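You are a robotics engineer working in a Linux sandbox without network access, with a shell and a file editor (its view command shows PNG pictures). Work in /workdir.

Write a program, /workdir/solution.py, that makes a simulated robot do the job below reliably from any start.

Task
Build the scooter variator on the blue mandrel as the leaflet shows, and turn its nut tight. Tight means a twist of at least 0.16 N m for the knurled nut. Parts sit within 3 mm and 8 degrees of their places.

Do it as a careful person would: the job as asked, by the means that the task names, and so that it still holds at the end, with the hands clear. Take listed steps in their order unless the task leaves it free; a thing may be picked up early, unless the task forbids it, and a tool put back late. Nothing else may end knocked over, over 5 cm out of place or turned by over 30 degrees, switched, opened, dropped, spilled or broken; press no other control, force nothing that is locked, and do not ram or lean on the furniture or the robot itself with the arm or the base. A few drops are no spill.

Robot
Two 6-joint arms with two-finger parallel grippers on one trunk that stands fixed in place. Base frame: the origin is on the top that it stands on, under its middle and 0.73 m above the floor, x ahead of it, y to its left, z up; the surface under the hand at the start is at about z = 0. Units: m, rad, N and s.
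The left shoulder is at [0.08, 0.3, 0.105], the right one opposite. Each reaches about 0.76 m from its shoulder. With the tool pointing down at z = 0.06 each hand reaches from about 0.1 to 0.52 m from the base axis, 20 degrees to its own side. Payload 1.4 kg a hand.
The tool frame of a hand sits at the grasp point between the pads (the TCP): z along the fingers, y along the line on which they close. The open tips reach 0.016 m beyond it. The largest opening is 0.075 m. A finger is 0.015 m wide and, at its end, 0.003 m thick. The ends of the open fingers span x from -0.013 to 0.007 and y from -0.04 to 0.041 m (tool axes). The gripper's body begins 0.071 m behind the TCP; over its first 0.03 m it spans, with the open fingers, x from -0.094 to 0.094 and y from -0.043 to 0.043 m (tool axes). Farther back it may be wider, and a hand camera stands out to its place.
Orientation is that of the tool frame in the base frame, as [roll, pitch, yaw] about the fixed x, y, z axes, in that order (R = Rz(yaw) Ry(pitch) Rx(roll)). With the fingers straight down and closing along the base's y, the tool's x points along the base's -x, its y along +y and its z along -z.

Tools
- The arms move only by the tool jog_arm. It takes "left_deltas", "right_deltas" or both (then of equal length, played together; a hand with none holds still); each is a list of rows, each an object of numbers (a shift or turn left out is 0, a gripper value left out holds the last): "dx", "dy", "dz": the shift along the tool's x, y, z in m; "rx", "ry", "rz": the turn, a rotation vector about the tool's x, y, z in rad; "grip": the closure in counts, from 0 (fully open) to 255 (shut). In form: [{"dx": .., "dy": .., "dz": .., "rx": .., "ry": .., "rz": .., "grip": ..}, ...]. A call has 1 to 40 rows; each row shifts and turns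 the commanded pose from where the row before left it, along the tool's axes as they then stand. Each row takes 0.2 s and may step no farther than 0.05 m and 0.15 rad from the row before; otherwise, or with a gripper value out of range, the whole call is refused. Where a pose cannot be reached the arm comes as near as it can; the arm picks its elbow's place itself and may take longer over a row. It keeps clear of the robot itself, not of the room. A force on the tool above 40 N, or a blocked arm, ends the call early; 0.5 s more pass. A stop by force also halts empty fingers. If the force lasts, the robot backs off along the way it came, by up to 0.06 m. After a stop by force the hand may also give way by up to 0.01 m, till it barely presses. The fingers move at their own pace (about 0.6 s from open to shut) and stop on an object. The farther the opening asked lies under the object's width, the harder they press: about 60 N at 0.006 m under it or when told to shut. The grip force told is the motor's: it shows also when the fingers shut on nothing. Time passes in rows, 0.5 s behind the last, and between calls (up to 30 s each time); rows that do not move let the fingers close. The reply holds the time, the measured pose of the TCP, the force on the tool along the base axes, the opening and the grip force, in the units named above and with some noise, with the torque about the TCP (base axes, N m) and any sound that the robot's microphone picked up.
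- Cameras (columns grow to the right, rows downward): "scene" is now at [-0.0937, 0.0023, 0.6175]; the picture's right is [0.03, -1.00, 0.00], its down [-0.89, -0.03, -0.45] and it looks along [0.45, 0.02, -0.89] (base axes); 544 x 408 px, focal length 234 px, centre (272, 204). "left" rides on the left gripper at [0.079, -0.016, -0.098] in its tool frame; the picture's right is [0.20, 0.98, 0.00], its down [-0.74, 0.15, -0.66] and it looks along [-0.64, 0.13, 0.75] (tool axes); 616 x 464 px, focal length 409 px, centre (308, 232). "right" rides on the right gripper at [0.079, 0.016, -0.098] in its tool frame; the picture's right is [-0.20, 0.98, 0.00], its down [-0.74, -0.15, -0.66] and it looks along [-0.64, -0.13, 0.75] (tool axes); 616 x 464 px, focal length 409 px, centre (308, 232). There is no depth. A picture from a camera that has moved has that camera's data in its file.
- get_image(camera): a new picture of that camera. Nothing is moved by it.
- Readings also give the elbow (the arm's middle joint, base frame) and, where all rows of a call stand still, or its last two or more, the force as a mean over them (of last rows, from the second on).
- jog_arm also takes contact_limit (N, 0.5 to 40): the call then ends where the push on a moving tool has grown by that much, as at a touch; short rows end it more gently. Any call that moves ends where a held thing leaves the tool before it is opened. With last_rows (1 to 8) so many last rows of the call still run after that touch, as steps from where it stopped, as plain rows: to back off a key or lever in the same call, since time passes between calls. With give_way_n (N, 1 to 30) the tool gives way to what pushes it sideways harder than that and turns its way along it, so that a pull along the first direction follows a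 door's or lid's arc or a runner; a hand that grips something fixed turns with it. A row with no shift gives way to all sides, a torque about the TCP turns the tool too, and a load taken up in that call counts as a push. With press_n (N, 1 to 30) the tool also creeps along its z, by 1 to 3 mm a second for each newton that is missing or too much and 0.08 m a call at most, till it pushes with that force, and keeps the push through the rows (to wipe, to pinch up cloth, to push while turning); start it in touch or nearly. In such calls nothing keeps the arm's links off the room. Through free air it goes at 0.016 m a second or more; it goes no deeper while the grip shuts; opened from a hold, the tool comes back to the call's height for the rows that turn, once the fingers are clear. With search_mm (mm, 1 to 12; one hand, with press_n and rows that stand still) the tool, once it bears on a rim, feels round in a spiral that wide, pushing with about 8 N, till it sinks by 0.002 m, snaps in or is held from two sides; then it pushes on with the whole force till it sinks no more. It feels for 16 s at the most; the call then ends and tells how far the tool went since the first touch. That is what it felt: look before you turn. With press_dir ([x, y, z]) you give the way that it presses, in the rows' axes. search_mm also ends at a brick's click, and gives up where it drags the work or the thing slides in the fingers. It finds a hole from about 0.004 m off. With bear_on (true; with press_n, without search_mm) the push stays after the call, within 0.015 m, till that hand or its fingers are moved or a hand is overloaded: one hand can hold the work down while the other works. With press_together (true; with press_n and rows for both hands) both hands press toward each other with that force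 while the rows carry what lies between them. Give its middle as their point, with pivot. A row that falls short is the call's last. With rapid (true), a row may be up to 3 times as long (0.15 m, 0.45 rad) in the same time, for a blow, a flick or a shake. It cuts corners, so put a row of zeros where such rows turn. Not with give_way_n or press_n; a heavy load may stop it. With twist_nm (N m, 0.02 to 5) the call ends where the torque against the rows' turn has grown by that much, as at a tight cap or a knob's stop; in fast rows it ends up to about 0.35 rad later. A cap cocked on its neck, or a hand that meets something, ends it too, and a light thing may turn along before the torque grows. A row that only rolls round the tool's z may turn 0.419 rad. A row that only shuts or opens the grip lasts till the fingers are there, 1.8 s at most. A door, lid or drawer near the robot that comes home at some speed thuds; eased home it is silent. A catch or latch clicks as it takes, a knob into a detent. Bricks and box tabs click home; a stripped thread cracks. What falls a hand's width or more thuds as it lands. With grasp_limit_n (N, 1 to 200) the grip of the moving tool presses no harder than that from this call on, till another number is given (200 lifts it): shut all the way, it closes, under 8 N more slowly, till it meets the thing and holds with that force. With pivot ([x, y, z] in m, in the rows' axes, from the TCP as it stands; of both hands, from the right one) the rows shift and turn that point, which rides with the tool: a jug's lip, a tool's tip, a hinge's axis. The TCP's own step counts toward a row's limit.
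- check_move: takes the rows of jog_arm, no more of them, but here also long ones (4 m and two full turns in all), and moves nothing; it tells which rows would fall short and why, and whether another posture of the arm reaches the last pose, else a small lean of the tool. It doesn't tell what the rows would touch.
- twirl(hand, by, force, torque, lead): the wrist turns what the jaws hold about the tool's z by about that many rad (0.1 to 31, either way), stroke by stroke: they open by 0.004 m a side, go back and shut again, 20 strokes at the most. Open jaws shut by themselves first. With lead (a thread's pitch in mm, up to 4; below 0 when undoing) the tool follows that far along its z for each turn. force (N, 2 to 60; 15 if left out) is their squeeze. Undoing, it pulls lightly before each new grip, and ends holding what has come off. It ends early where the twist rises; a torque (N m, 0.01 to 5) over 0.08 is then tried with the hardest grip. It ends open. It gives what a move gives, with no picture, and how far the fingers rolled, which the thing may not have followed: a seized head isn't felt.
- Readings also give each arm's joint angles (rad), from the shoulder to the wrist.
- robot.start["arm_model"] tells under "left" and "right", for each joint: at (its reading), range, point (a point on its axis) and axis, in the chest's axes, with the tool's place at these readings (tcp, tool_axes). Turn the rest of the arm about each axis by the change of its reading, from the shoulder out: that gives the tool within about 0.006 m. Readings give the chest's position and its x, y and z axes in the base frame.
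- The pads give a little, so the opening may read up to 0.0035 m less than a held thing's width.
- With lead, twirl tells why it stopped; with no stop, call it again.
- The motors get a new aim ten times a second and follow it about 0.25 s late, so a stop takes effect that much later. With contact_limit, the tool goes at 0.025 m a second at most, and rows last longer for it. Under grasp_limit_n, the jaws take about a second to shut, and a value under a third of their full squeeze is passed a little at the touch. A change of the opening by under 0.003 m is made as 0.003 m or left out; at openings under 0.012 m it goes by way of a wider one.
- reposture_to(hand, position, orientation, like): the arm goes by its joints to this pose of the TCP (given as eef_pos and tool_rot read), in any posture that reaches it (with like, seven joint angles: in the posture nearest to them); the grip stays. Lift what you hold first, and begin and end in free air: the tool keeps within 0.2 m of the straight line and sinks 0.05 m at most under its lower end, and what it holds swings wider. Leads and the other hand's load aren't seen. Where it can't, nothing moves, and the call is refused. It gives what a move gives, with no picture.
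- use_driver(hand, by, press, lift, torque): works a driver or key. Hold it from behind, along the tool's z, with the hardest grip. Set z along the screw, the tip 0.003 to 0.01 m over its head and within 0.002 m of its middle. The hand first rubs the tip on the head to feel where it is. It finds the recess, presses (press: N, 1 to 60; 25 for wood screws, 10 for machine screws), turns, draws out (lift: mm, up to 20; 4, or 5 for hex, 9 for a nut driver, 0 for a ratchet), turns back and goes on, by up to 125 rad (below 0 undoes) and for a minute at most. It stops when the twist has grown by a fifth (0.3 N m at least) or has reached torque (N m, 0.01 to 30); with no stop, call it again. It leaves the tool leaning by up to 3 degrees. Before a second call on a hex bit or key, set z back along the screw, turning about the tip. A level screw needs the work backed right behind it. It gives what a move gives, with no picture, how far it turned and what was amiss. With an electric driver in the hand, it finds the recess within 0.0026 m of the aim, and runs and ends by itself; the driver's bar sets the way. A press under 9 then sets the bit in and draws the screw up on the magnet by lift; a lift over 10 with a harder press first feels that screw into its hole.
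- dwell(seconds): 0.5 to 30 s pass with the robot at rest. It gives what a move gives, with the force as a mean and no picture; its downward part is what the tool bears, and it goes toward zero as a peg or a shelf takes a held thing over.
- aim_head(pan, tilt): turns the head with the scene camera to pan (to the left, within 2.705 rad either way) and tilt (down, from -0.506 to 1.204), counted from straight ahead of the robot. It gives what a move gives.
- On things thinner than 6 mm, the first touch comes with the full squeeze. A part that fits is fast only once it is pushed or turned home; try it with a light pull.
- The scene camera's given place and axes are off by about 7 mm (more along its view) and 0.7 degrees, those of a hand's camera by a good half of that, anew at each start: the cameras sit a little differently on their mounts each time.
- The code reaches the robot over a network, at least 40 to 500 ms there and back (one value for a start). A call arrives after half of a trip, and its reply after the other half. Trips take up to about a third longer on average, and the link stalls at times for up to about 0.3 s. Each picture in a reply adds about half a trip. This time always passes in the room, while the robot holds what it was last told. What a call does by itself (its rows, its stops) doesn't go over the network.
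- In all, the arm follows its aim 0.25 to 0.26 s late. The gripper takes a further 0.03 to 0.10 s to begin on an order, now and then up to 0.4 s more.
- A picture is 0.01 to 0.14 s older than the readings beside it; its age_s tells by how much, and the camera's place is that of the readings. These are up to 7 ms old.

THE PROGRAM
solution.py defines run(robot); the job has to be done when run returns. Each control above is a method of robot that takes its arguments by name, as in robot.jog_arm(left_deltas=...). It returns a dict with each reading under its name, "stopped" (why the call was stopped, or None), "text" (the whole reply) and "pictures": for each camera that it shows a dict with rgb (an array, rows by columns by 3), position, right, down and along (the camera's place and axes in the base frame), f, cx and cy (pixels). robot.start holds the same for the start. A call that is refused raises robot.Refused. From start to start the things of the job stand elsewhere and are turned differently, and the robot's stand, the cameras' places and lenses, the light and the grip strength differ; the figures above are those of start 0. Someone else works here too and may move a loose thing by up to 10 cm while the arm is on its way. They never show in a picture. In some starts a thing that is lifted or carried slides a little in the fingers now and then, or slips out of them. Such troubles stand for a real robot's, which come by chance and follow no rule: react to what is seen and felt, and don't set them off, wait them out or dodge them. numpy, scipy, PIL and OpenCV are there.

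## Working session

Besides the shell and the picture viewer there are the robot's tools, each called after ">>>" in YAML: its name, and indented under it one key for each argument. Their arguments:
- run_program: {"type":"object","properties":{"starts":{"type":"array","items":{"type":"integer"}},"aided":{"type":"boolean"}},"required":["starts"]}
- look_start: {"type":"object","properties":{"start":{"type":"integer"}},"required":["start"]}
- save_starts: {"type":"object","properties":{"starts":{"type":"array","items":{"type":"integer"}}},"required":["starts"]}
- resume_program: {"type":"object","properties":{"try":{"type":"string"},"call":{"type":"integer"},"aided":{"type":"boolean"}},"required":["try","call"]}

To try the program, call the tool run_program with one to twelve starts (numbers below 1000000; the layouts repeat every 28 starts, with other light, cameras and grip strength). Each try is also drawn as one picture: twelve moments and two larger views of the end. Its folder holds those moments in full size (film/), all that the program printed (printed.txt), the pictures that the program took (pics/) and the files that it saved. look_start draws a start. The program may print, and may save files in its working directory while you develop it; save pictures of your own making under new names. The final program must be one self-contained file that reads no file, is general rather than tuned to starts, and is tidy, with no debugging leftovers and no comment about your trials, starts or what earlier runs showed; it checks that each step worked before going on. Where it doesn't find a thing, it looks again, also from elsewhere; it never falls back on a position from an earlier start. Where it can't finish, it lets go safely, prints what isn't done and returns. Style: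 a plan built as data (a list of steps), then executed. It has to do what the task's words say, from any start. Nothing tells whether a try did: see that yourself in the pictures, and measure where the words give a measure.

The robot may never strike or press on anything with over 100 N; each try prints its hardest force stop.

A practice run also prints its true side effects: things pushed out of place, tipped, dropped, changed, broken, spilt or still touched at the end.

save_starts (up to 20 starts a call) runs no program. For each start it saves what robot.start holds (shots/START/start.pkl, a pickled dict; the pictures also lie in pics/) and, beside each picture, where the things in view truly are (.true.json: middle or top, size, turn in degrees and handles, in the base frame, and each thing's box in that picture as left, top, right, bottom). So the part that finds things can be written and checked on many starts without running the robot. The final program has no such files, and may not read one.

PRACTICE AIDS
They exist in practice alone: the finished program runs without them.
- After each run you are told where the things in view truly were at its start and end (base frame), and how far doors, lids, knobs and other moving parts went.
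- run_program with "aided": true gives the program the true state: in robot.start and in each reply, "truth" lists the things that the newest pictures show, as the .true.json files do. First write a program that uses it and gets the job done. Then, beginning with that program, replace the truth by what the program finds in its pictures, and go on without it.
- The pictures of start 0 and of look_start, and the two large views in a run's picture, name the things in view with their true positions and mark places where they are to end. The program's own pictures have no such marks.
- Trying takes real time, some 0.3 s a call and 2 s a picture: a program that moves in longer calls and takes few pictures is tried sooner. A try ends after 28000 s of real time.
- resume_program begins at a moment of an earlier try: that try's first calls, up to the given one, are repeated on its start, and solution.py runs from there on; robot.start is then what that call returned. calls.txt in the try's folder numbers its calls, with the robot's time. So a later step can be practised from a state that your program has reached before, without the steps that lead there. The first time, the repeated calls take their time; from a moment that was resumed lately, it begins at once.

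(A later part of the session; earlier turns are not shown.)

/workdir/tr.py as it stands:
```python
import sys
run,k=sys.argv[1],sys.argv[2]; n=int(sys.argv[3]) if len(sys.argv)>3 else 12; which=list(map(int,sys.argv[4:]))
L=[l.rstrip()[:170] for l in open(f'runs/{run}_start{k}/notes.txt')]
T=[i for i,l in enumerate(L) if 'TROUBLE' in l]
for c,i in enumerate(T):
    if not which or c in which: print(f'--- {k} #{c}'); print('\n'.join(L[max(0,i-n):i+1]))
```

>>> run_program:
  starts: [114,117,129,113,115,116,124,162,139]
  aided: false

```text
start 114: the program ran to its end; ended at 1549 s after 1128 calls; force stops 0; side effects: none; picture: runs/027_start114/film.png
truly, at the start (base frame, m): blue mandrel middle [0.325, 0.345, 0.065], turned -90.0 degrees; finned fixed pulley middle [0.422, 0.502, 0.036], turned -90.0 degrees; sliding pulley middle [0.129, 0.553, 0.024], turned 116.0 degrees; orange roller middle [0.176, 0.202, 0.01], turned 170.0 degrees; orange roller middle [0.41, 0.407, 0.01], turned 93.0 degrees; orange roller middle [0.149, 0.246, 0.01], turned 169.0 degrees; orange roller middle [0.444, 0.339, 0.01], turned 51.0 degrees; gold ramp plate middle [0.456, 0.237, 0.009], turned 82.0 degrees; dark spacer middle [0.351, 0.206, 0.005], turned -153.0 degrees; knurled nut middle [0.369, 0.076, 0.007], turned 66.0 degrees; silver cylinder head middle [0.425, -0.465, 0.017], turned -90.0 degrees; dome nut middle [0.225, -0.262, 0.013], turned -90.0 degrees; dome nut middle [0.225, -0.215, 0.013], turned -90.0 degrees; variator leaflet middle [0.628, 0.279, 0.133], turned -91.0 degrees; engine leaflet middle [0.629, -0.265, 0.133], turned -90.0 degrees; roller rack middle [0.25, 0.16, 0.005], turned -90.0 degrees
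truly, at the end (base frame, m): blue mandrel middle [0.325, 0.345, 0.065], turned -90.0 degrees; finned fixed pulley middle [0.325, 0.345, 0.044], turned 0.0 degrees; sliding pulley middle [0.325, 0.345, 0.078], turned 41.0 degrees; orange roller middle [0.116, 0.276, 0.01], turned 113.0 degrees; gold ramp plate middle [0.456, 0.237, 0.009], turned 82.0 degrees; white slide middle [0.378, 0.143, 0.009], turned -144.0 degrees; dark spacer middle [0.351, 0.206, 0.005], turned -153.0 degrees; knurled nut middle [0.369, 0.076, 0.007], turned 66.0 degrees; black reed valve middle [0.315, -0.49, 0.028], turned -90.0 degrees; reed valve rest middle [0.315, -0.49, 0.015], turned -90.0 degrees; spark plug rest middle [0.225, -0.44, 0.008], turned -90.0 degrees; shim rest middle [0.219, 0.41, 0.008], turned -84.0 degrees; pulley rest middle [0.422, 0.502, 0.022], turned -90.0 degrees; silver cylinder head middle [0.425, -0.465, 0.017], turned -90.0 degrees; dome nut middle [0.225, -0.262, 0.013], turned -90.0 degrees; dome nut middle [0.225, -0.215, 0.013], turned -90.0 degrees
truly, parts that move: door lever turns from 0 (shut) to 40 (open) degrees: -0 at the start, -0 to -0 on the way, -0 at the end
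put in roller 1 of 6: the roller was missed.
put in roller 6 of 6: the roller cannot be taken to its place.
put in roller 6 of 6: the roller cannot be taken to its place.
put in roller 6 of 6: the roller cannot be taken to its place.
put in roller 6 of 6: the roller cannot be taken to its place.
put in roller 6 of 6: the roller cannot be taken to its place.
put in roller 6 of 6: the roller cannot be taken to its place.
Not done: put in roller 6 of 6; check the rollers; put on the ramp plate; true up the ramp plate; put on slide 1 of 3; put on slide 2 of 3; put on slide 3 of 3; put on the spacer; start the nut; turn the nut tight.

start 117: the program ran to its end; ended at 2691 s after 1662 calls; force stops 0; side effects: var roller3 is still touched; picture: runs/027_start117/film.png
truly, at the start (base frame, m): blue mandrel middle [0.325, 0.095, 0.065], turned -90.0 degrees; finned fixed pulley middle [0.454, 0.262, 0.036], turned -96.0 degrees; brass shim middle [0.207, 0.127, 0.017], turned -102.0 degrees; steel boss middle [0.216, 0.036, 0.017], turned -10.0 degrees; sliding pulley middle [0.204, 0.329, 0.024], turned 19.0 degrees; orange roller middle [0.256, 0.232, 0.01], turned -88.0 degrees; orange roller middle [0.13, -0.096, 0.01], turned -128.0 degrees; orange roller middle [0.149, 0.2, 0.01], turned 17.0 degrees; orange roller middle [0.48, 0.057, 0.01], turned 50.0 degrees; orange roller middle [0.31, -0.155, 0.01], turned 105.0 degrees; orange roller middle [0.475, -0.107, 0.01], turned -61.0 degrees; gold ramp plate middle [0.344, -0.053, 0.009], turned -178.0 degrees; white slide middle [0.085, -0.057, 0.009], turned -148.0 degrees; white slide middle [0.49, -0.171, 0.009], turned -131.0 degrees; white slide middle [0.518, -0.24, 0.009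], turned -30.0 degrees; dark spacer middle [0.479, 0.158, 0.005], turned -122.0 degrees
truly, at the end (base frame, m): blue mandrel middle [0.325, 0.095, 0.065], turned -90.0 degrees; finned fixed pulley middle [0.325, 0.094, 0.044], turned -133.0 degrees; steel boss middle [0.325, 0.095, 0.075], turned 16.0 degrees; sliding pulley middle [0.325, 0.095, 0.078], turned -70.0 degrees; orange roller middle [0.315, 0.121, 0.077], turned -69.0 degrees; orange roller middle [0.298, 0.099, 0.077], turned -10.0 degrees; orange roller middle [0.24, 0.521, 0.283], turned 50.0 degrees; orange roller middle [0.31, -0.155, 0.01], turned 105.0 degrees; orange roller middle [0.475, -0.107, 0.01], turned -61.0 degrees; gold ramp plate middle [0.344, -0.053, 0.009], turned -178.0 degrees; white slide middle [0.085, -0.057, 0.009], turned -148.0 degrees; white slide middle [0.49, -0.171, 0.009], turned -131.0 degrees; white slide middle [0.518, -0.24, 0.009], turned -30.0 degrees; dark spacer middle [0.479, 0.158, 0.005], turned -122.0 degrees; dome nut middle [0.225, -0.465, 0.013], turned -90.0 degrees; copper head gasket middle [0.23, -0.377, 0.018], turned -90.0 degrees
put in roller 4 of 6: something is in the way at the roller.
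put in roller 4 of 6: the left arm cannot reach.
put in roller 4 of 6: not found: roller.
put in roller 4 of 6: not found: roller.
put in roller 4 of 6: not found: roller.
put in roller 4 of 6: not found: roller.
Not done: put in roller 4 of 6; put in roller 5 of 6; put in roller 6 of 6; check the rollers; put on the ramp plate; true up the ramp plate; put on slide 1 of 3; put on slide 2 of 3; put on slide 3 of 3; put on the spacer; start the nut; turn the nut tight.

start 129: the program ran to its end; ended at 2051 s after 1318 calls; force stops 0; side effects: none; picture: runs/027_start129/film.png
truly, at the start (base frame, m): blue mandrel middle [0.352, 0.129, 0.065], turned -101.0 degrees; finned fixed pulley middle [0.43, 0.287, 0.036], turned -101.0 degrees; brass shim middle [0.24, 0.216, 0.017], turned -99.0 degrees; steel boss middle [0.447, 0.073, 0.017], turned 157.0 degrees; sliding pulley middle [0.166, 0.389, 0.024], turned 91.0 degrees; orange roller middle [0.213, 0.087, 0.01], turned 112.0 degrees; orange roller middle [0.421, -0.12, 0.01], turned 83.0 degrees; orange roller middle [0.511, -0.16, 0.01], turned -101.0 degrees; orange roller middle [0.311, -0.008, 0.01], turned 99.0 degrees; orange roller middle [0.325, 0.322, 0.01], turned -107.0 degrees; orange roller middle [0.38, -0.142, 0.01], turned 20.0 degrees; gold ramp plate middle [0.404, -0.015, 0.009], turned -85.0 degrees; white slide middle [0.302, -0.21, 0.009], turned 7.0 degrees; white slide middle [0.49, 0.134, 0.009], turned -130.0 degrees; white slide middle [0.443, 0.128, 0.009], turned -51.0 degrees; dark spacer middle [0.165, 0.205, 0.005], turned 89.0 degrees
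truly, at the end (base frame, m): blue mandrel middle [0.351, 0.129, 0.065], turned -102.0 degrees; finned fixed pulley middle [0.351, 0.129, 0.044], turned -2.0 degrees; sliding pulley middle [0.352, 0.13, 0.078], turned -62.0 degrees; orange roller middle [0.324, 0.131, 0.077], turned 176.0 degrees; orange roller middle [0.338, 0.107, 0.077], turned -122.0 degrees; orange roller middle [0.365, 0.106, 0.077], turned 118.0 degrees; gold ramp plate middle [0.351, 0.13, 0.096], turned -62.0 degrees; white slide middle [0.381, 0.111, 0.095], turned -32.0 degrees; white slide middle [0.352, 0.166, 0.095], turned 88.0 degrees; white slide middle [0.319, 0.113, 0.095], turned -151.0 degrees; dark spacer middle [0.351, 0.13, 0.11], turned 58.0 degrees; knurled nut middle [0.351, 0.129, 0.123], turned -96.0 degrees; dome nut middle [0.225, -0.462, 0.013], turned -90.0 degrees; dome nut middle [0.225, -0.415, 0.013], turned -90.0 degrees; copper head gasket middle [0.23, -0.327, 0.018], turned -90.0 degrees; reed valve rest middle [0.315, -0.69, 0.015], turned -90.0 degrees
put in roller 6 of 6: the roller is not seen in its seat.
turn the nut tight: the nut does not get tight.
The variator is built and its nut is tight.

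start 113: the program ran to its end; ended at 2007 s after 984 calls; force stops 0; side effects: none; picture: runs/027_start113/film.png
truly, at the start (base frame, m): blue mandrel middle [0.326, 0.064, 0.065], turned -93.0 degrees; finned fixed pulley middle [0.447, 0.229, 0.036], turned -96.0 degrees; brass shim middle [0.158, 0.084, 0.017], turned -106.0 degrees; steel boss middle [0.207, 0.189, 0.017], turned -158.0 degrees; sliding pulley middle [0.224, 0.31, 0.024], turned 162.0 degrees; orange roller middle [0.292, -0.273, 0.01], turned 95.0 degrees; orange roller middle [0.235, 0.066, 0.01], turned -5.0 degrees; orange roller middle [0.168, -0.199, 0.01], turned 106.0 degrees; orange roller middle [0.373, -0.223, 0.01], turned -140.0 degrees; orange roller middle [0.439, -0.028, 0.01], turned -137.0 degrees; orange roller middle [0.217, -0.023, 0.01], turned -46.0 degrees; gold ramp plate middle [0.398, -0.105, 0.009], turned 179.0 degrees; white slide middle [0.112, -0.019, 0.009], turned 177.0 degrees; white slide middle [0.184, -0.082, 0.009], turned 138.0 degrees; white slide middle [0.128, -0.158, 0.009], turned 47.0 degrees; dark spacer middle [0.437, 0.03, 0.005], turned -70.0 degrees
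truly, at the end (base frame, m): blue mandrel middle [0.326, 0.063, 0.065], turned -93.0 degrees; finned fixed pulley middle [0.326, 0.063, 0.044], turned -143.0 degrees; sliding pulley middle [0.325, 0.064, 0.078], turned 176.0 degrees; orange roller middle [0.298, 0.066, 0.077], turned 177.0 degrees; gold ramp plate middle [0.325, 0.064, 0.096], turned 176.0 degrees; white slide middle [0.355, 0.043, 0.095], turned -35.0 degrees; white slide middle [0.328, 0.1, 0.095], turned 86.0 degrees; white slide middle [0.293, 0.048, 0.095], turned -155.0 degrees; dark spacer middle [0.326, 0.064, 0.11], turned -41.0 degrees; knurled nut middle [0.326, 0.063, 0.123], turned -49.0 degrees; copper head gasket middle [0.23, -0.427, 0.018], turned -90.0 degrees; gasket rest middle [0.23, -0.375, 0.009], turned -90.0 degrees; green base gasket middle [0.23, -0.323, 0.018], turned -90.0 degrees; black finned cylinder middle [0.4, -0.351, 0.034], turned -90.0 degrees; black reed valve middle [0.315, -0.79, 0.028], turned -90.0 degrees; reed valve rest middle [0.315, -0.79, 0.015], turned -90.0 degrees
The variator is built and its nut is tight.

start 115: the program ran to its end; ended at 2396 s after 1257 calls; force stops 0; side effects: none; picture: runs/027_start115/film.png
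truly, at the start (base frame, m): blue mandrel middle [0.328, 0.046, 0.065], turned -83.0 degrees; finned fixed pulley middle [0.432, 0.218, 0.036], turned -114.0 degrees; brass shim middle [0.163, 0.114, 0.017], turned -82.0 degrees; steel boss middle [0.322, 0.175, 0.017], turned -180.0 degrees; sliding pulley middle [0.209, 0.266, 0.024], turned 161.0 degrees; orange roller middle [0.241, -0.008, 0.01], turned -92.0 degrees; orange roller middle [0.53, -0.252, 0.01], turned 55.0 degrees; orange roller middle [0.152, -0.167, 0.01], turned 162.0 degrees; orange roller middle [0.375, -0.249, 0.01], turned -32.0 degrees; orange roller middle [0.229, 0.103, 0.01], turned 89.0 degrees; orange roller middle [0.363, -0.05, 0.01], turned -153.0 degrees; gold ramp plate middle [0.368, -0.146, 0.009], turned 46.0 degrees; white slide middle [0.525, -0.208, 0.009], turned -29.0 degrees; white slide middle [0.413, -0.064, 0.009], turned 108.0 degrees; white slide middle [0.465, 0.011, 0.009], turned -28.0 degrees; dark spacer middle [0.147, 0.045, 0.005], turned 115.0 degrees
truly, at the end (base frame, m): blue mandrel middle [0.328, 0.046, 0.065], turned -83.0 degrees; finned fixed pulley middle [0.328, 0.046, 0.044], turned -11.0 degrees; sliding pulley middle [0.327, 0.046, 0.078], turned 51.0 degrees; orange roller middle [0.31, 0.025, 0.077], turned 52.0 degrees; orange roller middle [0.3, 0.05, 0.077], turned 170.0 degrees; gold ramp plate middle [0.327, 0.046, 0.096], turned 50.0 degrees; white slide middle [0.293, 0.033, 0.095], turned -159.0 degrees; white slide middle [0.333, 0.082, 0.095], turned 81.0 degrees; white slide middle [0.355, 0.023, 0.095], turned -40.0 degrees; dark spacer middle [0.327, 0.046, 0.11], turned 146.0 degrees; knurled nut middle [0.328, 0.046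, 0.123], turned -74.0 degrees; copper head gasket middle [0.23, -0.427, 0.018], turned -90.0 degrees; gasket rest middle [0.23, -0.375, 0.009], turned -90.0 degrees; green base gasket middle [0.23, -0.323, 0.018], turned -90.0 degrees; black finned cylinder middle [0.4, -0.351, 0.034], turned -90.0 degrees; black reed valve middle [0.315, -0.79, 0.028], turned -90.0 degrees
put on slide 3 of 3: the slide is held askew.
The variator is built and its nut is tight.

start 116: the program ran to its end; ended at 2136 s after 1389 calls; force stops 0; side effects: none; picture: runs/027_start116/film.png
truly, at the start (base frame, m): blue mandrel middle [0.352, 0.021, 0.065], turned -83.0 degrees; finned fixed pulley middle [0.433, 0.23, 0.036], turned -91.0 degrees; steel boss middle [0.183, -0.161, 0.017], turned 67.0 degrees; sliding pulley middle [0.294, 0.273, 0.024], turned 92.0 degrees; orange roller middle [0.282, -0.231, 0.008], turned -2.0 degrees; orange roller middle [0.178, 0.25, 0.01], turned 50.0 degrees; orange roller middle [0.402, -0.086, 0.01], turned -93.0 degrees; orange roller middle [0.489, -0.246, 0.01], turned 58.0 degrees; orange roller middle [0.145, 0.019, 0.01], turned -98.0 degrees; gold ramp plate middle [0.385, -0.176, 0.009], turned 91.0 degrees; white slide middle [0.488, -0.188, 0.009], turned -4.0 degrees; dark spacer middle [0.157, 0.197, 0.005], turned -162.0 degrees; knurled nut middle [0.45, 0.154, 0.007], turned 104.0 degrees; black finned cylinder middle [0.4, -0.351, 0.034], turned -90.0 degrees; pulley rest middle [0.433, 0.23, 0.022], turned -91.0 degrees; green base gasket middle [0.23, -0.323, 0.018], turned -90.0 degrees
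truly, at the end (base frame, m): blue mandrel middle [0.352, 0.021, 0.065], turned -83.0 degrees; finned fixed pulley middle [0.352, 0.021, 0.044], turned 12.0 degrees; sliding pulley middle [0.352, 0.021, 0.078], turned 48.0 degrees; orange roller middle [0.325, 0.027, 0.077], turned -11.0 degrees; orange roller middle [0.361, -0.005, 0.077], turned -72.0 degrees; orange roller middle [0.334, 0.001, 0.077], turned 48.0 degrees; gold ramp plate middle [0.352, 0.021, 0.096], turned 47.0 degrees; white slide middle [0.379, -0.003, 0.095], turned -42.0 degrees; white slide middle [0.36, 0.056, 0.095], turned 78.0 degrees; white slide middle [0.318, 0.01, 0.095], turned -163.0 degrees; dark spacer middle [0.352, 0.021, 0.11], turned 156.0 degrees; knurled nut middle [0.352, 0.021, 0.123], turned 169.0 degrees; copper head gasket middle [0.23, -0.427, 0.018], turned -90.0 degrees; gasket rest middle [0.23, -0.375, 0.009], turned -90.0 degrees; green base gasket middle [0.23, -0.323, 0.018], turned -90.0 degrees; black finned cylinder middle [0.4, -0.351, 0.034], turned -90.0 degrees
put on the ramp plate: something is in the way at the ramp plate.
The variator is built and its nut is tight.

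start 124: the program ran to its end; ended at 2030 s after 1488 calls; force stops 0; side effects: none; picture: runs/027_start124/film.png
truly, at the start (base frame, m): blue mandrel middle [0.297, 0.131, 0.065], turned -98.0 degrees; finned fixed pulley middle [0.431, 0.317, 0.036], turned -96.0 degrees; brass shim middle [0.168, 0.147, 0.017], turned -63.0 degrees; sliding pulley middle [0.245, 0.331, 0.024], turned -94.0 degrees; orange roller middle [0.426, 0.01, 0.01], turned 51.0 degrees; orange roller middle [0.143, 0.082, 0.01], turned 91.0 degrees; orange roller middle [0.074, 0.035, 0.01], turned 116.0 degrees; orange roller middle [0.177, 0.015, 0.01], turned 115.0 degrees; orange roller middle [0.346, -0.089, 0.01], turned 88.0 degrees; gold ramp plate middle [0.438, 0.138, 0.009], turned 26.0 degrees; white slide middle [0.322, -0.141, 0.009], turned -152.0 degrees; white slide middle [0.455, -0.138, 0.009], turned -53.0 degrees; white slide middle [0.523, -0.103, 0.009], turned -25.0 degrees; dark spacer middle [0.348, 0.026, 0.005], turned -143.0 degrees; knurled nut middle [0.393, -0.072, 0.007], turned -143.0 degrees; black finned cylinder middle [0.4, -0.251, 0.034], turned -90.0 degrees
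truly, at the end (base frame, m): blue mandrel middle [0.297, 0.13, 0.065], turned -98.0 degrees; finned fixed pulley middle [0.297, 0.131, 0.044], turned -156.0 degrees; sliding pulley middle [0.296, 0.13, 0.078], turned -178.0 degrees; orange roller middle [0.283, 0.107, 0.077], turned -119.0 degrees; orange roller middle [0.269, 0.13, 0.077], turned -180.0 degrees; gold ramp plate middle [0.296, 0.131, 0.096], turned 61.0 degrees; white slide middle [0.296, 0.167, 0.095], turned 91.0 degrees; white slide middle [0.328, 0.113, 0.095], turned -29.0 degrees; white slide middle [0.265, 0.112, 0.095], turned -149.0 degrees; dark spacer middle [0.297, 0.131, 0.11], turned -170.0 degrees; knurled nut middle [0.297, 0.13, 0.123], turned -95.0 degrees; dome nut middle [0.225, -0.462, 0.013], turned -90.0 degrees; dome nut middle [0.225, -0.415, 0.013], turned -90.0 degrees; copper head gasket middle [0.23, -0.327, 0.018], turned -90.0 degrees; reed valve rest middle [0.315, -0.69, 0.015], turned -90.0 degrees; gasket rest middle [0.23, -0.275, 0.009], turned -90.0 degrees
put on slide 1 of 3: the slide is not in its place.
The variator is built and its nut is tight.

start 162: the program ran to its end; ended at 1942 s after 1358 calls; force stops 0; side effects: none; picture: runs/027_start162/film.png
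truly, at the start (base frame, m): blue mandrel middle [0.348, 0.022, 0.065], turned -91.0 degrees; finned fixed pulley middle [0.442, 0.202, 0.036], turned -87.0 degrees; brass shim middle [0.191, 0.105, 0.017], turned -97.0 degrees; steel boss middle [0.391, 0.316, 0.017], turned 109.0 degrees; sliding pulley middle [0.191, 0.243, 0.024], turned -156.0 degrees; orange roller middle [0.134, 0.016, 0.01], turned 24.0 degrees; orange roller middle [0.245, 0.0, 0.01], turned 70.0 degrees; orange roller middle [0.114, -0.163, 0.01], turned 66.0 degrees; orange roller middle [0.182, -0.214, 0.01], turned -111.0 degrees; orange roller middle [0.555, -0.287, 0.01], turned 120.0 degrees; orange roller middle [0.283, 0.142, 0.01], turned 84.0 degrees; gold ramp plate middle [0.42, -0.104, 0.009], turned -110.0 degrees; white slide middle [0.398, -0.186, 0.009], turned 130.0 degrees; white slide middle [0.459, -0.198, 0.009], turned -124.0 degrees; white slide middle [0.167, -0.165, 0.009], turned 152.0 degrees; dark spacer middle [0.513, -0.17, 0.005], turned 162.0 degrees
truly, at the end (base frame, m): blue mandrel middle [0.348, 0.022, 0.065], turned -92.0 degrees; finned fixed pulley middle [0.348, 0.022, 0.044], turned 13.0 degrees; sliding pulley middle [0.348, 0.022, 0.078], turned -108.0 degrees; orange roller middle [0.32, 0.016, 0.077], turned -168.0 degrees; gold ramp plate middle [0.348, 0.022, 0.096], turned -107.0 degrees; white slide middle [0.356, -0.014, 0.095], turned -78.0 degrees; white slide middle [0.313, 0.033, 0.095], turned 163.0 degrees; dark spacer middle [0.348, 0.022, 0.11], turned 161.0 degrees; knurled nut middle [0.348, 0.022, 0.123], turned -119.0 degrees; copper head gasket middle [0.23, -0.427, 0.018], turned -90.0 degrees; gasket rest middle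 [0.23, -0.375, 0.009], turned -90.0 degrees; green base gasket middle [0.23, -0.323, 0.018], turned -90.0 degrees; black finned cylinder middle [0.4, -0.351, 0.034], turned -90.0 degrees; black reed valve middle [0.315, -0.79, 0.028], turned -90.0 degrees; reed valve rest middle [0.315, -0.79, 0.015], turned -90.0 degrees; door lever middle [0.665, 0.561, 0.291], turned to -0.0 degrees (shut 0.0, open 40.0)
truly, parts that move: door lever turns from 0 (shut) to 40 (open) degrees: -0 at the start, -0 to -0 on the way, -0 at the end
put in roller 3 of 6: the left arm cannot reach.
put in roller 3 of 6: the left arm stopped: out of reach.
put in roller 4 of 6: the left arm cannot reach.
put in roller 4 of 6: the left arm stopped: out of reach.
put on slide 3 of 3: the left arm finds no free way.
The variator is built and its nut is tight.

start 139: the program ran to its end; ended at 2427 s after 1466 calls; force stops 0; side effects: none; picture: runs/027_start139/film.png
truly, at the start (base frame, m): blue mandrel middle [0.379, -0.003, 0.065], turned 113.0 degrees; finned fixed pulley middle [0.418, 0.226, 0.036], turned -103.0 degrees; brass shim middle [0.171, 0.117, 0.017], turned -81.0 degrees; steel boss middle [0.129, 0.019, 0.017], turned 150.0 degrees; sliding pulley middle [0.26, 0.259, 0.024], turned -6.0 degrees; orange roller middle [0.223, -0.113, 0.018], turned -23.0 degrees; orange roller middle [0.166, -0.092, 0.01], turned -82.0 degrees; orange roller middle [0.33, -0.313, 0.01], turned -101.0 degrees; orange roller middle [0.129, -0.249, 0.01], turned 65.0 degrees; orange roller middle [0.478, -0.043, 0.01], turned -117.0 degrees; orange roller middle [0.389, -0.111, 0.01], turned -24.0 degrees; gold ramp plate middle [0.395, -0.18, 0.009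], turned -88.0 degrees; white slide middle [0.181, -0.014, 0.009], turned -56.0 degrees; white slide middle [0.061, -0.135, 0.009], turned 107.0 degrees; white slide middle [0.474, -0.13, 0.009], turned -112.0 degrees; dark spacer middle [0.262, 0.005, 0.005], turned -98.0 degrees
truly, at the end (base frame, m): blue mandrel middle [0.379, -0.003, 0.065], turned 113.0 degrees; finned fixed pulley middle [0.379, -0.003, 0.044], turned -13.0 degrees; sliding pulley middle [0.378, -0.003, 0.078], turned -138.0 degrees; orange roller middle [0.352, 0.006, 0.077], turned -18.0 degrees; orange roller middle [0.358, -0.022, 0.077], turned 42.0 degrees; orange roller middle [0.384, -0.03, 0.077], turned -78.0 degrees; gold ramp plate middle [0.379, -0.003, 0.096], turned -138.0 degrees; white slide middle [0.354, 0.024, 0.095], turned 132.0 degrees; white slide middle [0.367, -0.038, 0.095], turned -108.0 degrees; dark spacer middle [0.379, -0.003, 0.11], turned -78.0 degrees; knurled nut middle [0.379, -0.003, 0.123], turned -166.0 degrees; copper head gasket middle [0.23, -0.427, 0.018], turned -90.0 degrees; gasket rest middle [0.23, -0.375, 0.009], turned -90.0 degrees; green base gasket middle [0.23, -0.323, 0.018], turned -90.0 degrees; black finned cylinder middle [0.4, -0.352, 0.034], turned -90.0 degrees; black reed valve middle [0.315, -0.79, 0.028], turned -90.0 degrees
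put on the boss: the boss is not in its place.
put in roller 2 of 6: the roller is not seen in its seat.
put in roller 3 of 6: the roller has been moved.
put on slide 2 of 3: the left arm stopped: stopped in row 7 (right hand): the arm was blocked; the commanded pose is now the measured one.
The variator is built and its nut is tight.
```

```bash
cd /workdir; python tr.py 027 114 14 | cut -c1-220 | head -120
```

```text
--- 114 #0
[340 416] hold sliding pulley 0.58 745 [ 0. -0. -0.  0.  0. -0.]
[340 416] aim [ 0.4  0.7 -0.4] 0.2
[341 418] sink 31 [-0.2  0.4  1.4 -1.   0.1  0.2] [2.2, 1.1, 2.1]
[342 420] sink 21 [-0.3 -1.   1.3 -1.2  1.1 -2.8] [3.1, 2.8, 1.8]
[343 422] sink 11 [-0.2  0.2  0.4  1.1  3.5 -1.3] [-1.8, -0.1, 1.6]
[344 423] sink 0 [-0.4  0.4  0.2 -1.6 -2.   0.7] [-0.8, 0.7, 1.1]
[347 427] stack  0.48 1053 [-0.4  0.2  0.5  0.   0.4  0. ]
[347 427] seated sliding pulley 0.54 733 [ 0.  -0.   0.   0.1  0.  -0. ]
[348 430] ===== 7 put in roller 1 of 6
[351 430] plan roller 0 0.67 0.0 [0.4 0.2 2.3 1.2 1.5 0.1] [-0.2  0.1  1.8  1.1  1.6  0.4]
[362 452] part roller 0.67 85 [-1.2 -0.3 -1.1  0.5 -0.1  2.8]
[363 454] at grip [ 1.2 -0.3  0.  -1.  -3.5 -2.1]
[363 454] at grip [ 1.2 -0.3  0.  -1.  -3.5 -2.1]
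[364 455] gap 0.0 15.0
[364 455] TROUBLE the roller was missed
--- 114 #1
[617 828] hold roller 0.57 39 [-2.3  0.1  2.1 -0.4  0.  -0.3]
[622 835] hold roller 0.6 38 [-0.2  0.4  0.4  0.2 -0.   0.2]
[622 835] stack  0.49 1321 [1.  0.1 0.7 0.2 0.5 0.4]
[622 835] aim [  4.3  -1.  -27. ] 1.3
[629 845] hold roller 0.59 39 [-0.3  0.   0.6  0.3  0.   0.1]
[629 845] stack  0.49 1212 [ 0.6  0.2  0.3  0.4  0.5 -0.1]
[629 845] aim [-0.2  0.9 -0.4] 0.6
[632 850] hold roller 0.62 39 [-0.  -0.   0.1  0.6 -0.   0.4]
[632 850] stack  0.48 1223 [ 0.4 -0.3  0.4  0.5  0.6 -0.1]
[632 850] aim [-0.1  0.2  0.1] 0.9
[634 853] sink 2 [-0.2  0.7  0.6  0.3  1.7  1.4] [4.5, 3.8, 3.0]
[637 856] stack  0.49 1311 [ 0.1 -0.3  0.6  0.3  0.3  1.3]
[637 856] seated roller 0.54 45 [-0.  -0.7 -0.1  0.2 -0.1 -0.8]
[638 859] ===== 12 put in roller 6 of 6
[638 859] TROUBLE the roller cannot be taken to its place
--- 114 #2
[632 850] hold roller 0.62 39 [-0.  -0.   0.1  0.6 -0.   0.4]
[632 850] stack  0.48 1223 [ 0.4 -0.3  0.4  0.5  0.6 -0.1]
[632 850] aim [-0.1  0.2  0.1] 0.9
[634 853] sink 2 [-0.2  0.7  0.6  0.3  1.7  1.4] [4.5, 3.8, 3.0]
[637 856] stack  0.49 1311 [ 0.1 -0.3  0.6  0.3  0.3  1.3]
[637 856] seated roller 0.54 45 [-0.  -0.7 -0.1  0.2 -0.1 -0.8]
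[638 859] ===== 12 put in roller 6 of 6
[638 859] TROUBLE the roller cannot be taken to its place
[735 997] review ramp plate 0.77 [ 0.2 -0.9  0.1]
[735 997] review spacer 0.77 [-0.  -0.2  0. ]
[735 997] review nut 0.67 [-0.4 -0.3  0.1]
[735 997] review slide 0.53 [-0.3 -0.1 -0.2]
[735 997] review slide 0.48 [ 0.1 -0.   0. ]
[735 997] stock roller [108.9 273.4   9.6] 0.46 True
[735 997] TROUBLE the roller cannot be taken to its place
--- 114 #3
[638 859] TROUBLE the roller cannot be taken to its place
[735 997] review ramp plate 0.77 [ 0.2 -0.9  0.1]
[735 997] review spacer 0.77 [-0.  -0.2  0. ]
[735 997] review nut 0.67 [-0.4 -0.3  0.1]
[735 997] review slide 0.53 [-0.3 -0.1 -0.2]
[735 997] review slide 0.48 [ 0.1 -0.   0. ]
[735 997] stock roller [108.9 273.4   9.6] 0.46 True
[735 997] TROUBLE the roller cannot be taken to its place
[829 1132] review ramp plate 0.78 [-0.1  0.7  0.1]
[829 1132] review spacer 0.76 [-0.1 -0.1  0.1]
[829 1132] review nut 0.67 [ 0.3  0.3 -0.1]
[829 1132] review slide 0.52 [0.1 0.  0.4]
[829 1132] review slide 0.5 [0.3 0.  0.5]
[829 1132] stock roller [109.3 273.3   9.4] 0.45 True
[839 1132] TROUBLE the roller cannot be taken to its place
--- 114 #4
[735 997] TROUBLE the roller cannot be taken to its place
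[829 1132] review ramp plate 0.78 [-0.1  0.7  0.1]
[829 1132] review spacer 0.76 [-0.1 -0.1  0.1]
[829 1132] review nut 0.67 [ 0.3  0.3 -0.1]
[829 1132] review slide 0.52 [0.1 0.  0.4]
[829 1132] review slide 0.5 [0.3 0.  0.5]
[829 1132] stock roller [109.3 273.3   9.4] 0.45 True
[839 1132] TROUBLE the roller cannot be taken to its place
[933 1268] review ramp plate 0.76 [-0.1 -0.6  0.1]
[933 1268] review spacer 0.77 [ 0.   0.2 -0.1]
[933 1268] review nut 0.66 [-0.2  0.   0.1]
[933 1268] review slide 0.52 [-0.1  0.2 -0.1]
[933 1268] review slide 0.49 [-0.3 -0.1 -0.6]
[933 1268] stock roller [109.5 273.2   9.8] 0.45 True
[938 1268] TROUBLE the roller cannot be taken to its place
--- 114 #5
[839 1132] TROUBLE the roller cannot be taken to its place
[933 1268] review ramp plate 0.76 [-0.1 -0.6  0.1]
[933 1268] review spacer 0.77 [ 0.   0.2 -0.1]
[933 1268] review nut 0.66 [-0.2  0.   0.1]
[933 1268] review slide 0.52 [-0.1  0.2 -0.1]
[933 1268] review slide 0.49 [-0.3 -0.1 -0.6]
[933 1268] stock roller [109.5 273.2   9.8] 0.45 True
[938 1268] TROUBLE the roller cannot be taken to its place
[1032 1400] review ramp plate 0.76 [ 0.2 -0.1 -0.2]
[1032 1400] review spacer 0.77 [ 0.  -0.3 -0.1]
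[1032 1400] review nut 0.66 [ 0.   0.1 -0.4]
[1032 1400] review slide 0.52 [ 0.2 -0.2  0.2]
[1032 1400] review slide 0.5 [-0.1  0.1 -0.1]
[1032 1400] stock roller [109.1 274.9   9.7] 0.53 True
[1032 1400] TROUBLE the roller cannot be taken to its place
--- 114 #6
[938 1268] TROUBLE the roller cannot be taken to its place
[1032 1400] review ramp plate 0.76 [ 0.2 -0.1 -0.2]
[1032 1400] review spacer 0.77 [ 0.  -0.3 -0.1]
[1032 1400] review nut 0.66 [ 0.   0.1 -0.4]
[1032 1400] review slide 0.52 [ 0.2 -0.2  0.2]
[1032 1400] review slide 0.5 [-0.1  0.1 -0.1]
[1032 1400] stock roller [109.1 274.9   9.7] 0.53 True
[1032 1400] TROUBLE the roller cannot be taken to its place
[1126 1533] review ramp plate 0.77 [-0.3  1.1  0. ]
[1126 1533] review spacer 0.78 [-0.1  0.3  0. ]
[1126 1533] review nut 0.58 [-0.1 -0.8  1. ]
[1126 1533] review slide 0.52 [-0.1  0.1 -0.3]
[1126 1533] review slide 0.5 [-0.1  0.   0.1]
[1126 1533] stock roller [109.4 274.3   9.9] 0.45 True
[1126 1533] TROUBLE the roller cannot be taken to its place
```

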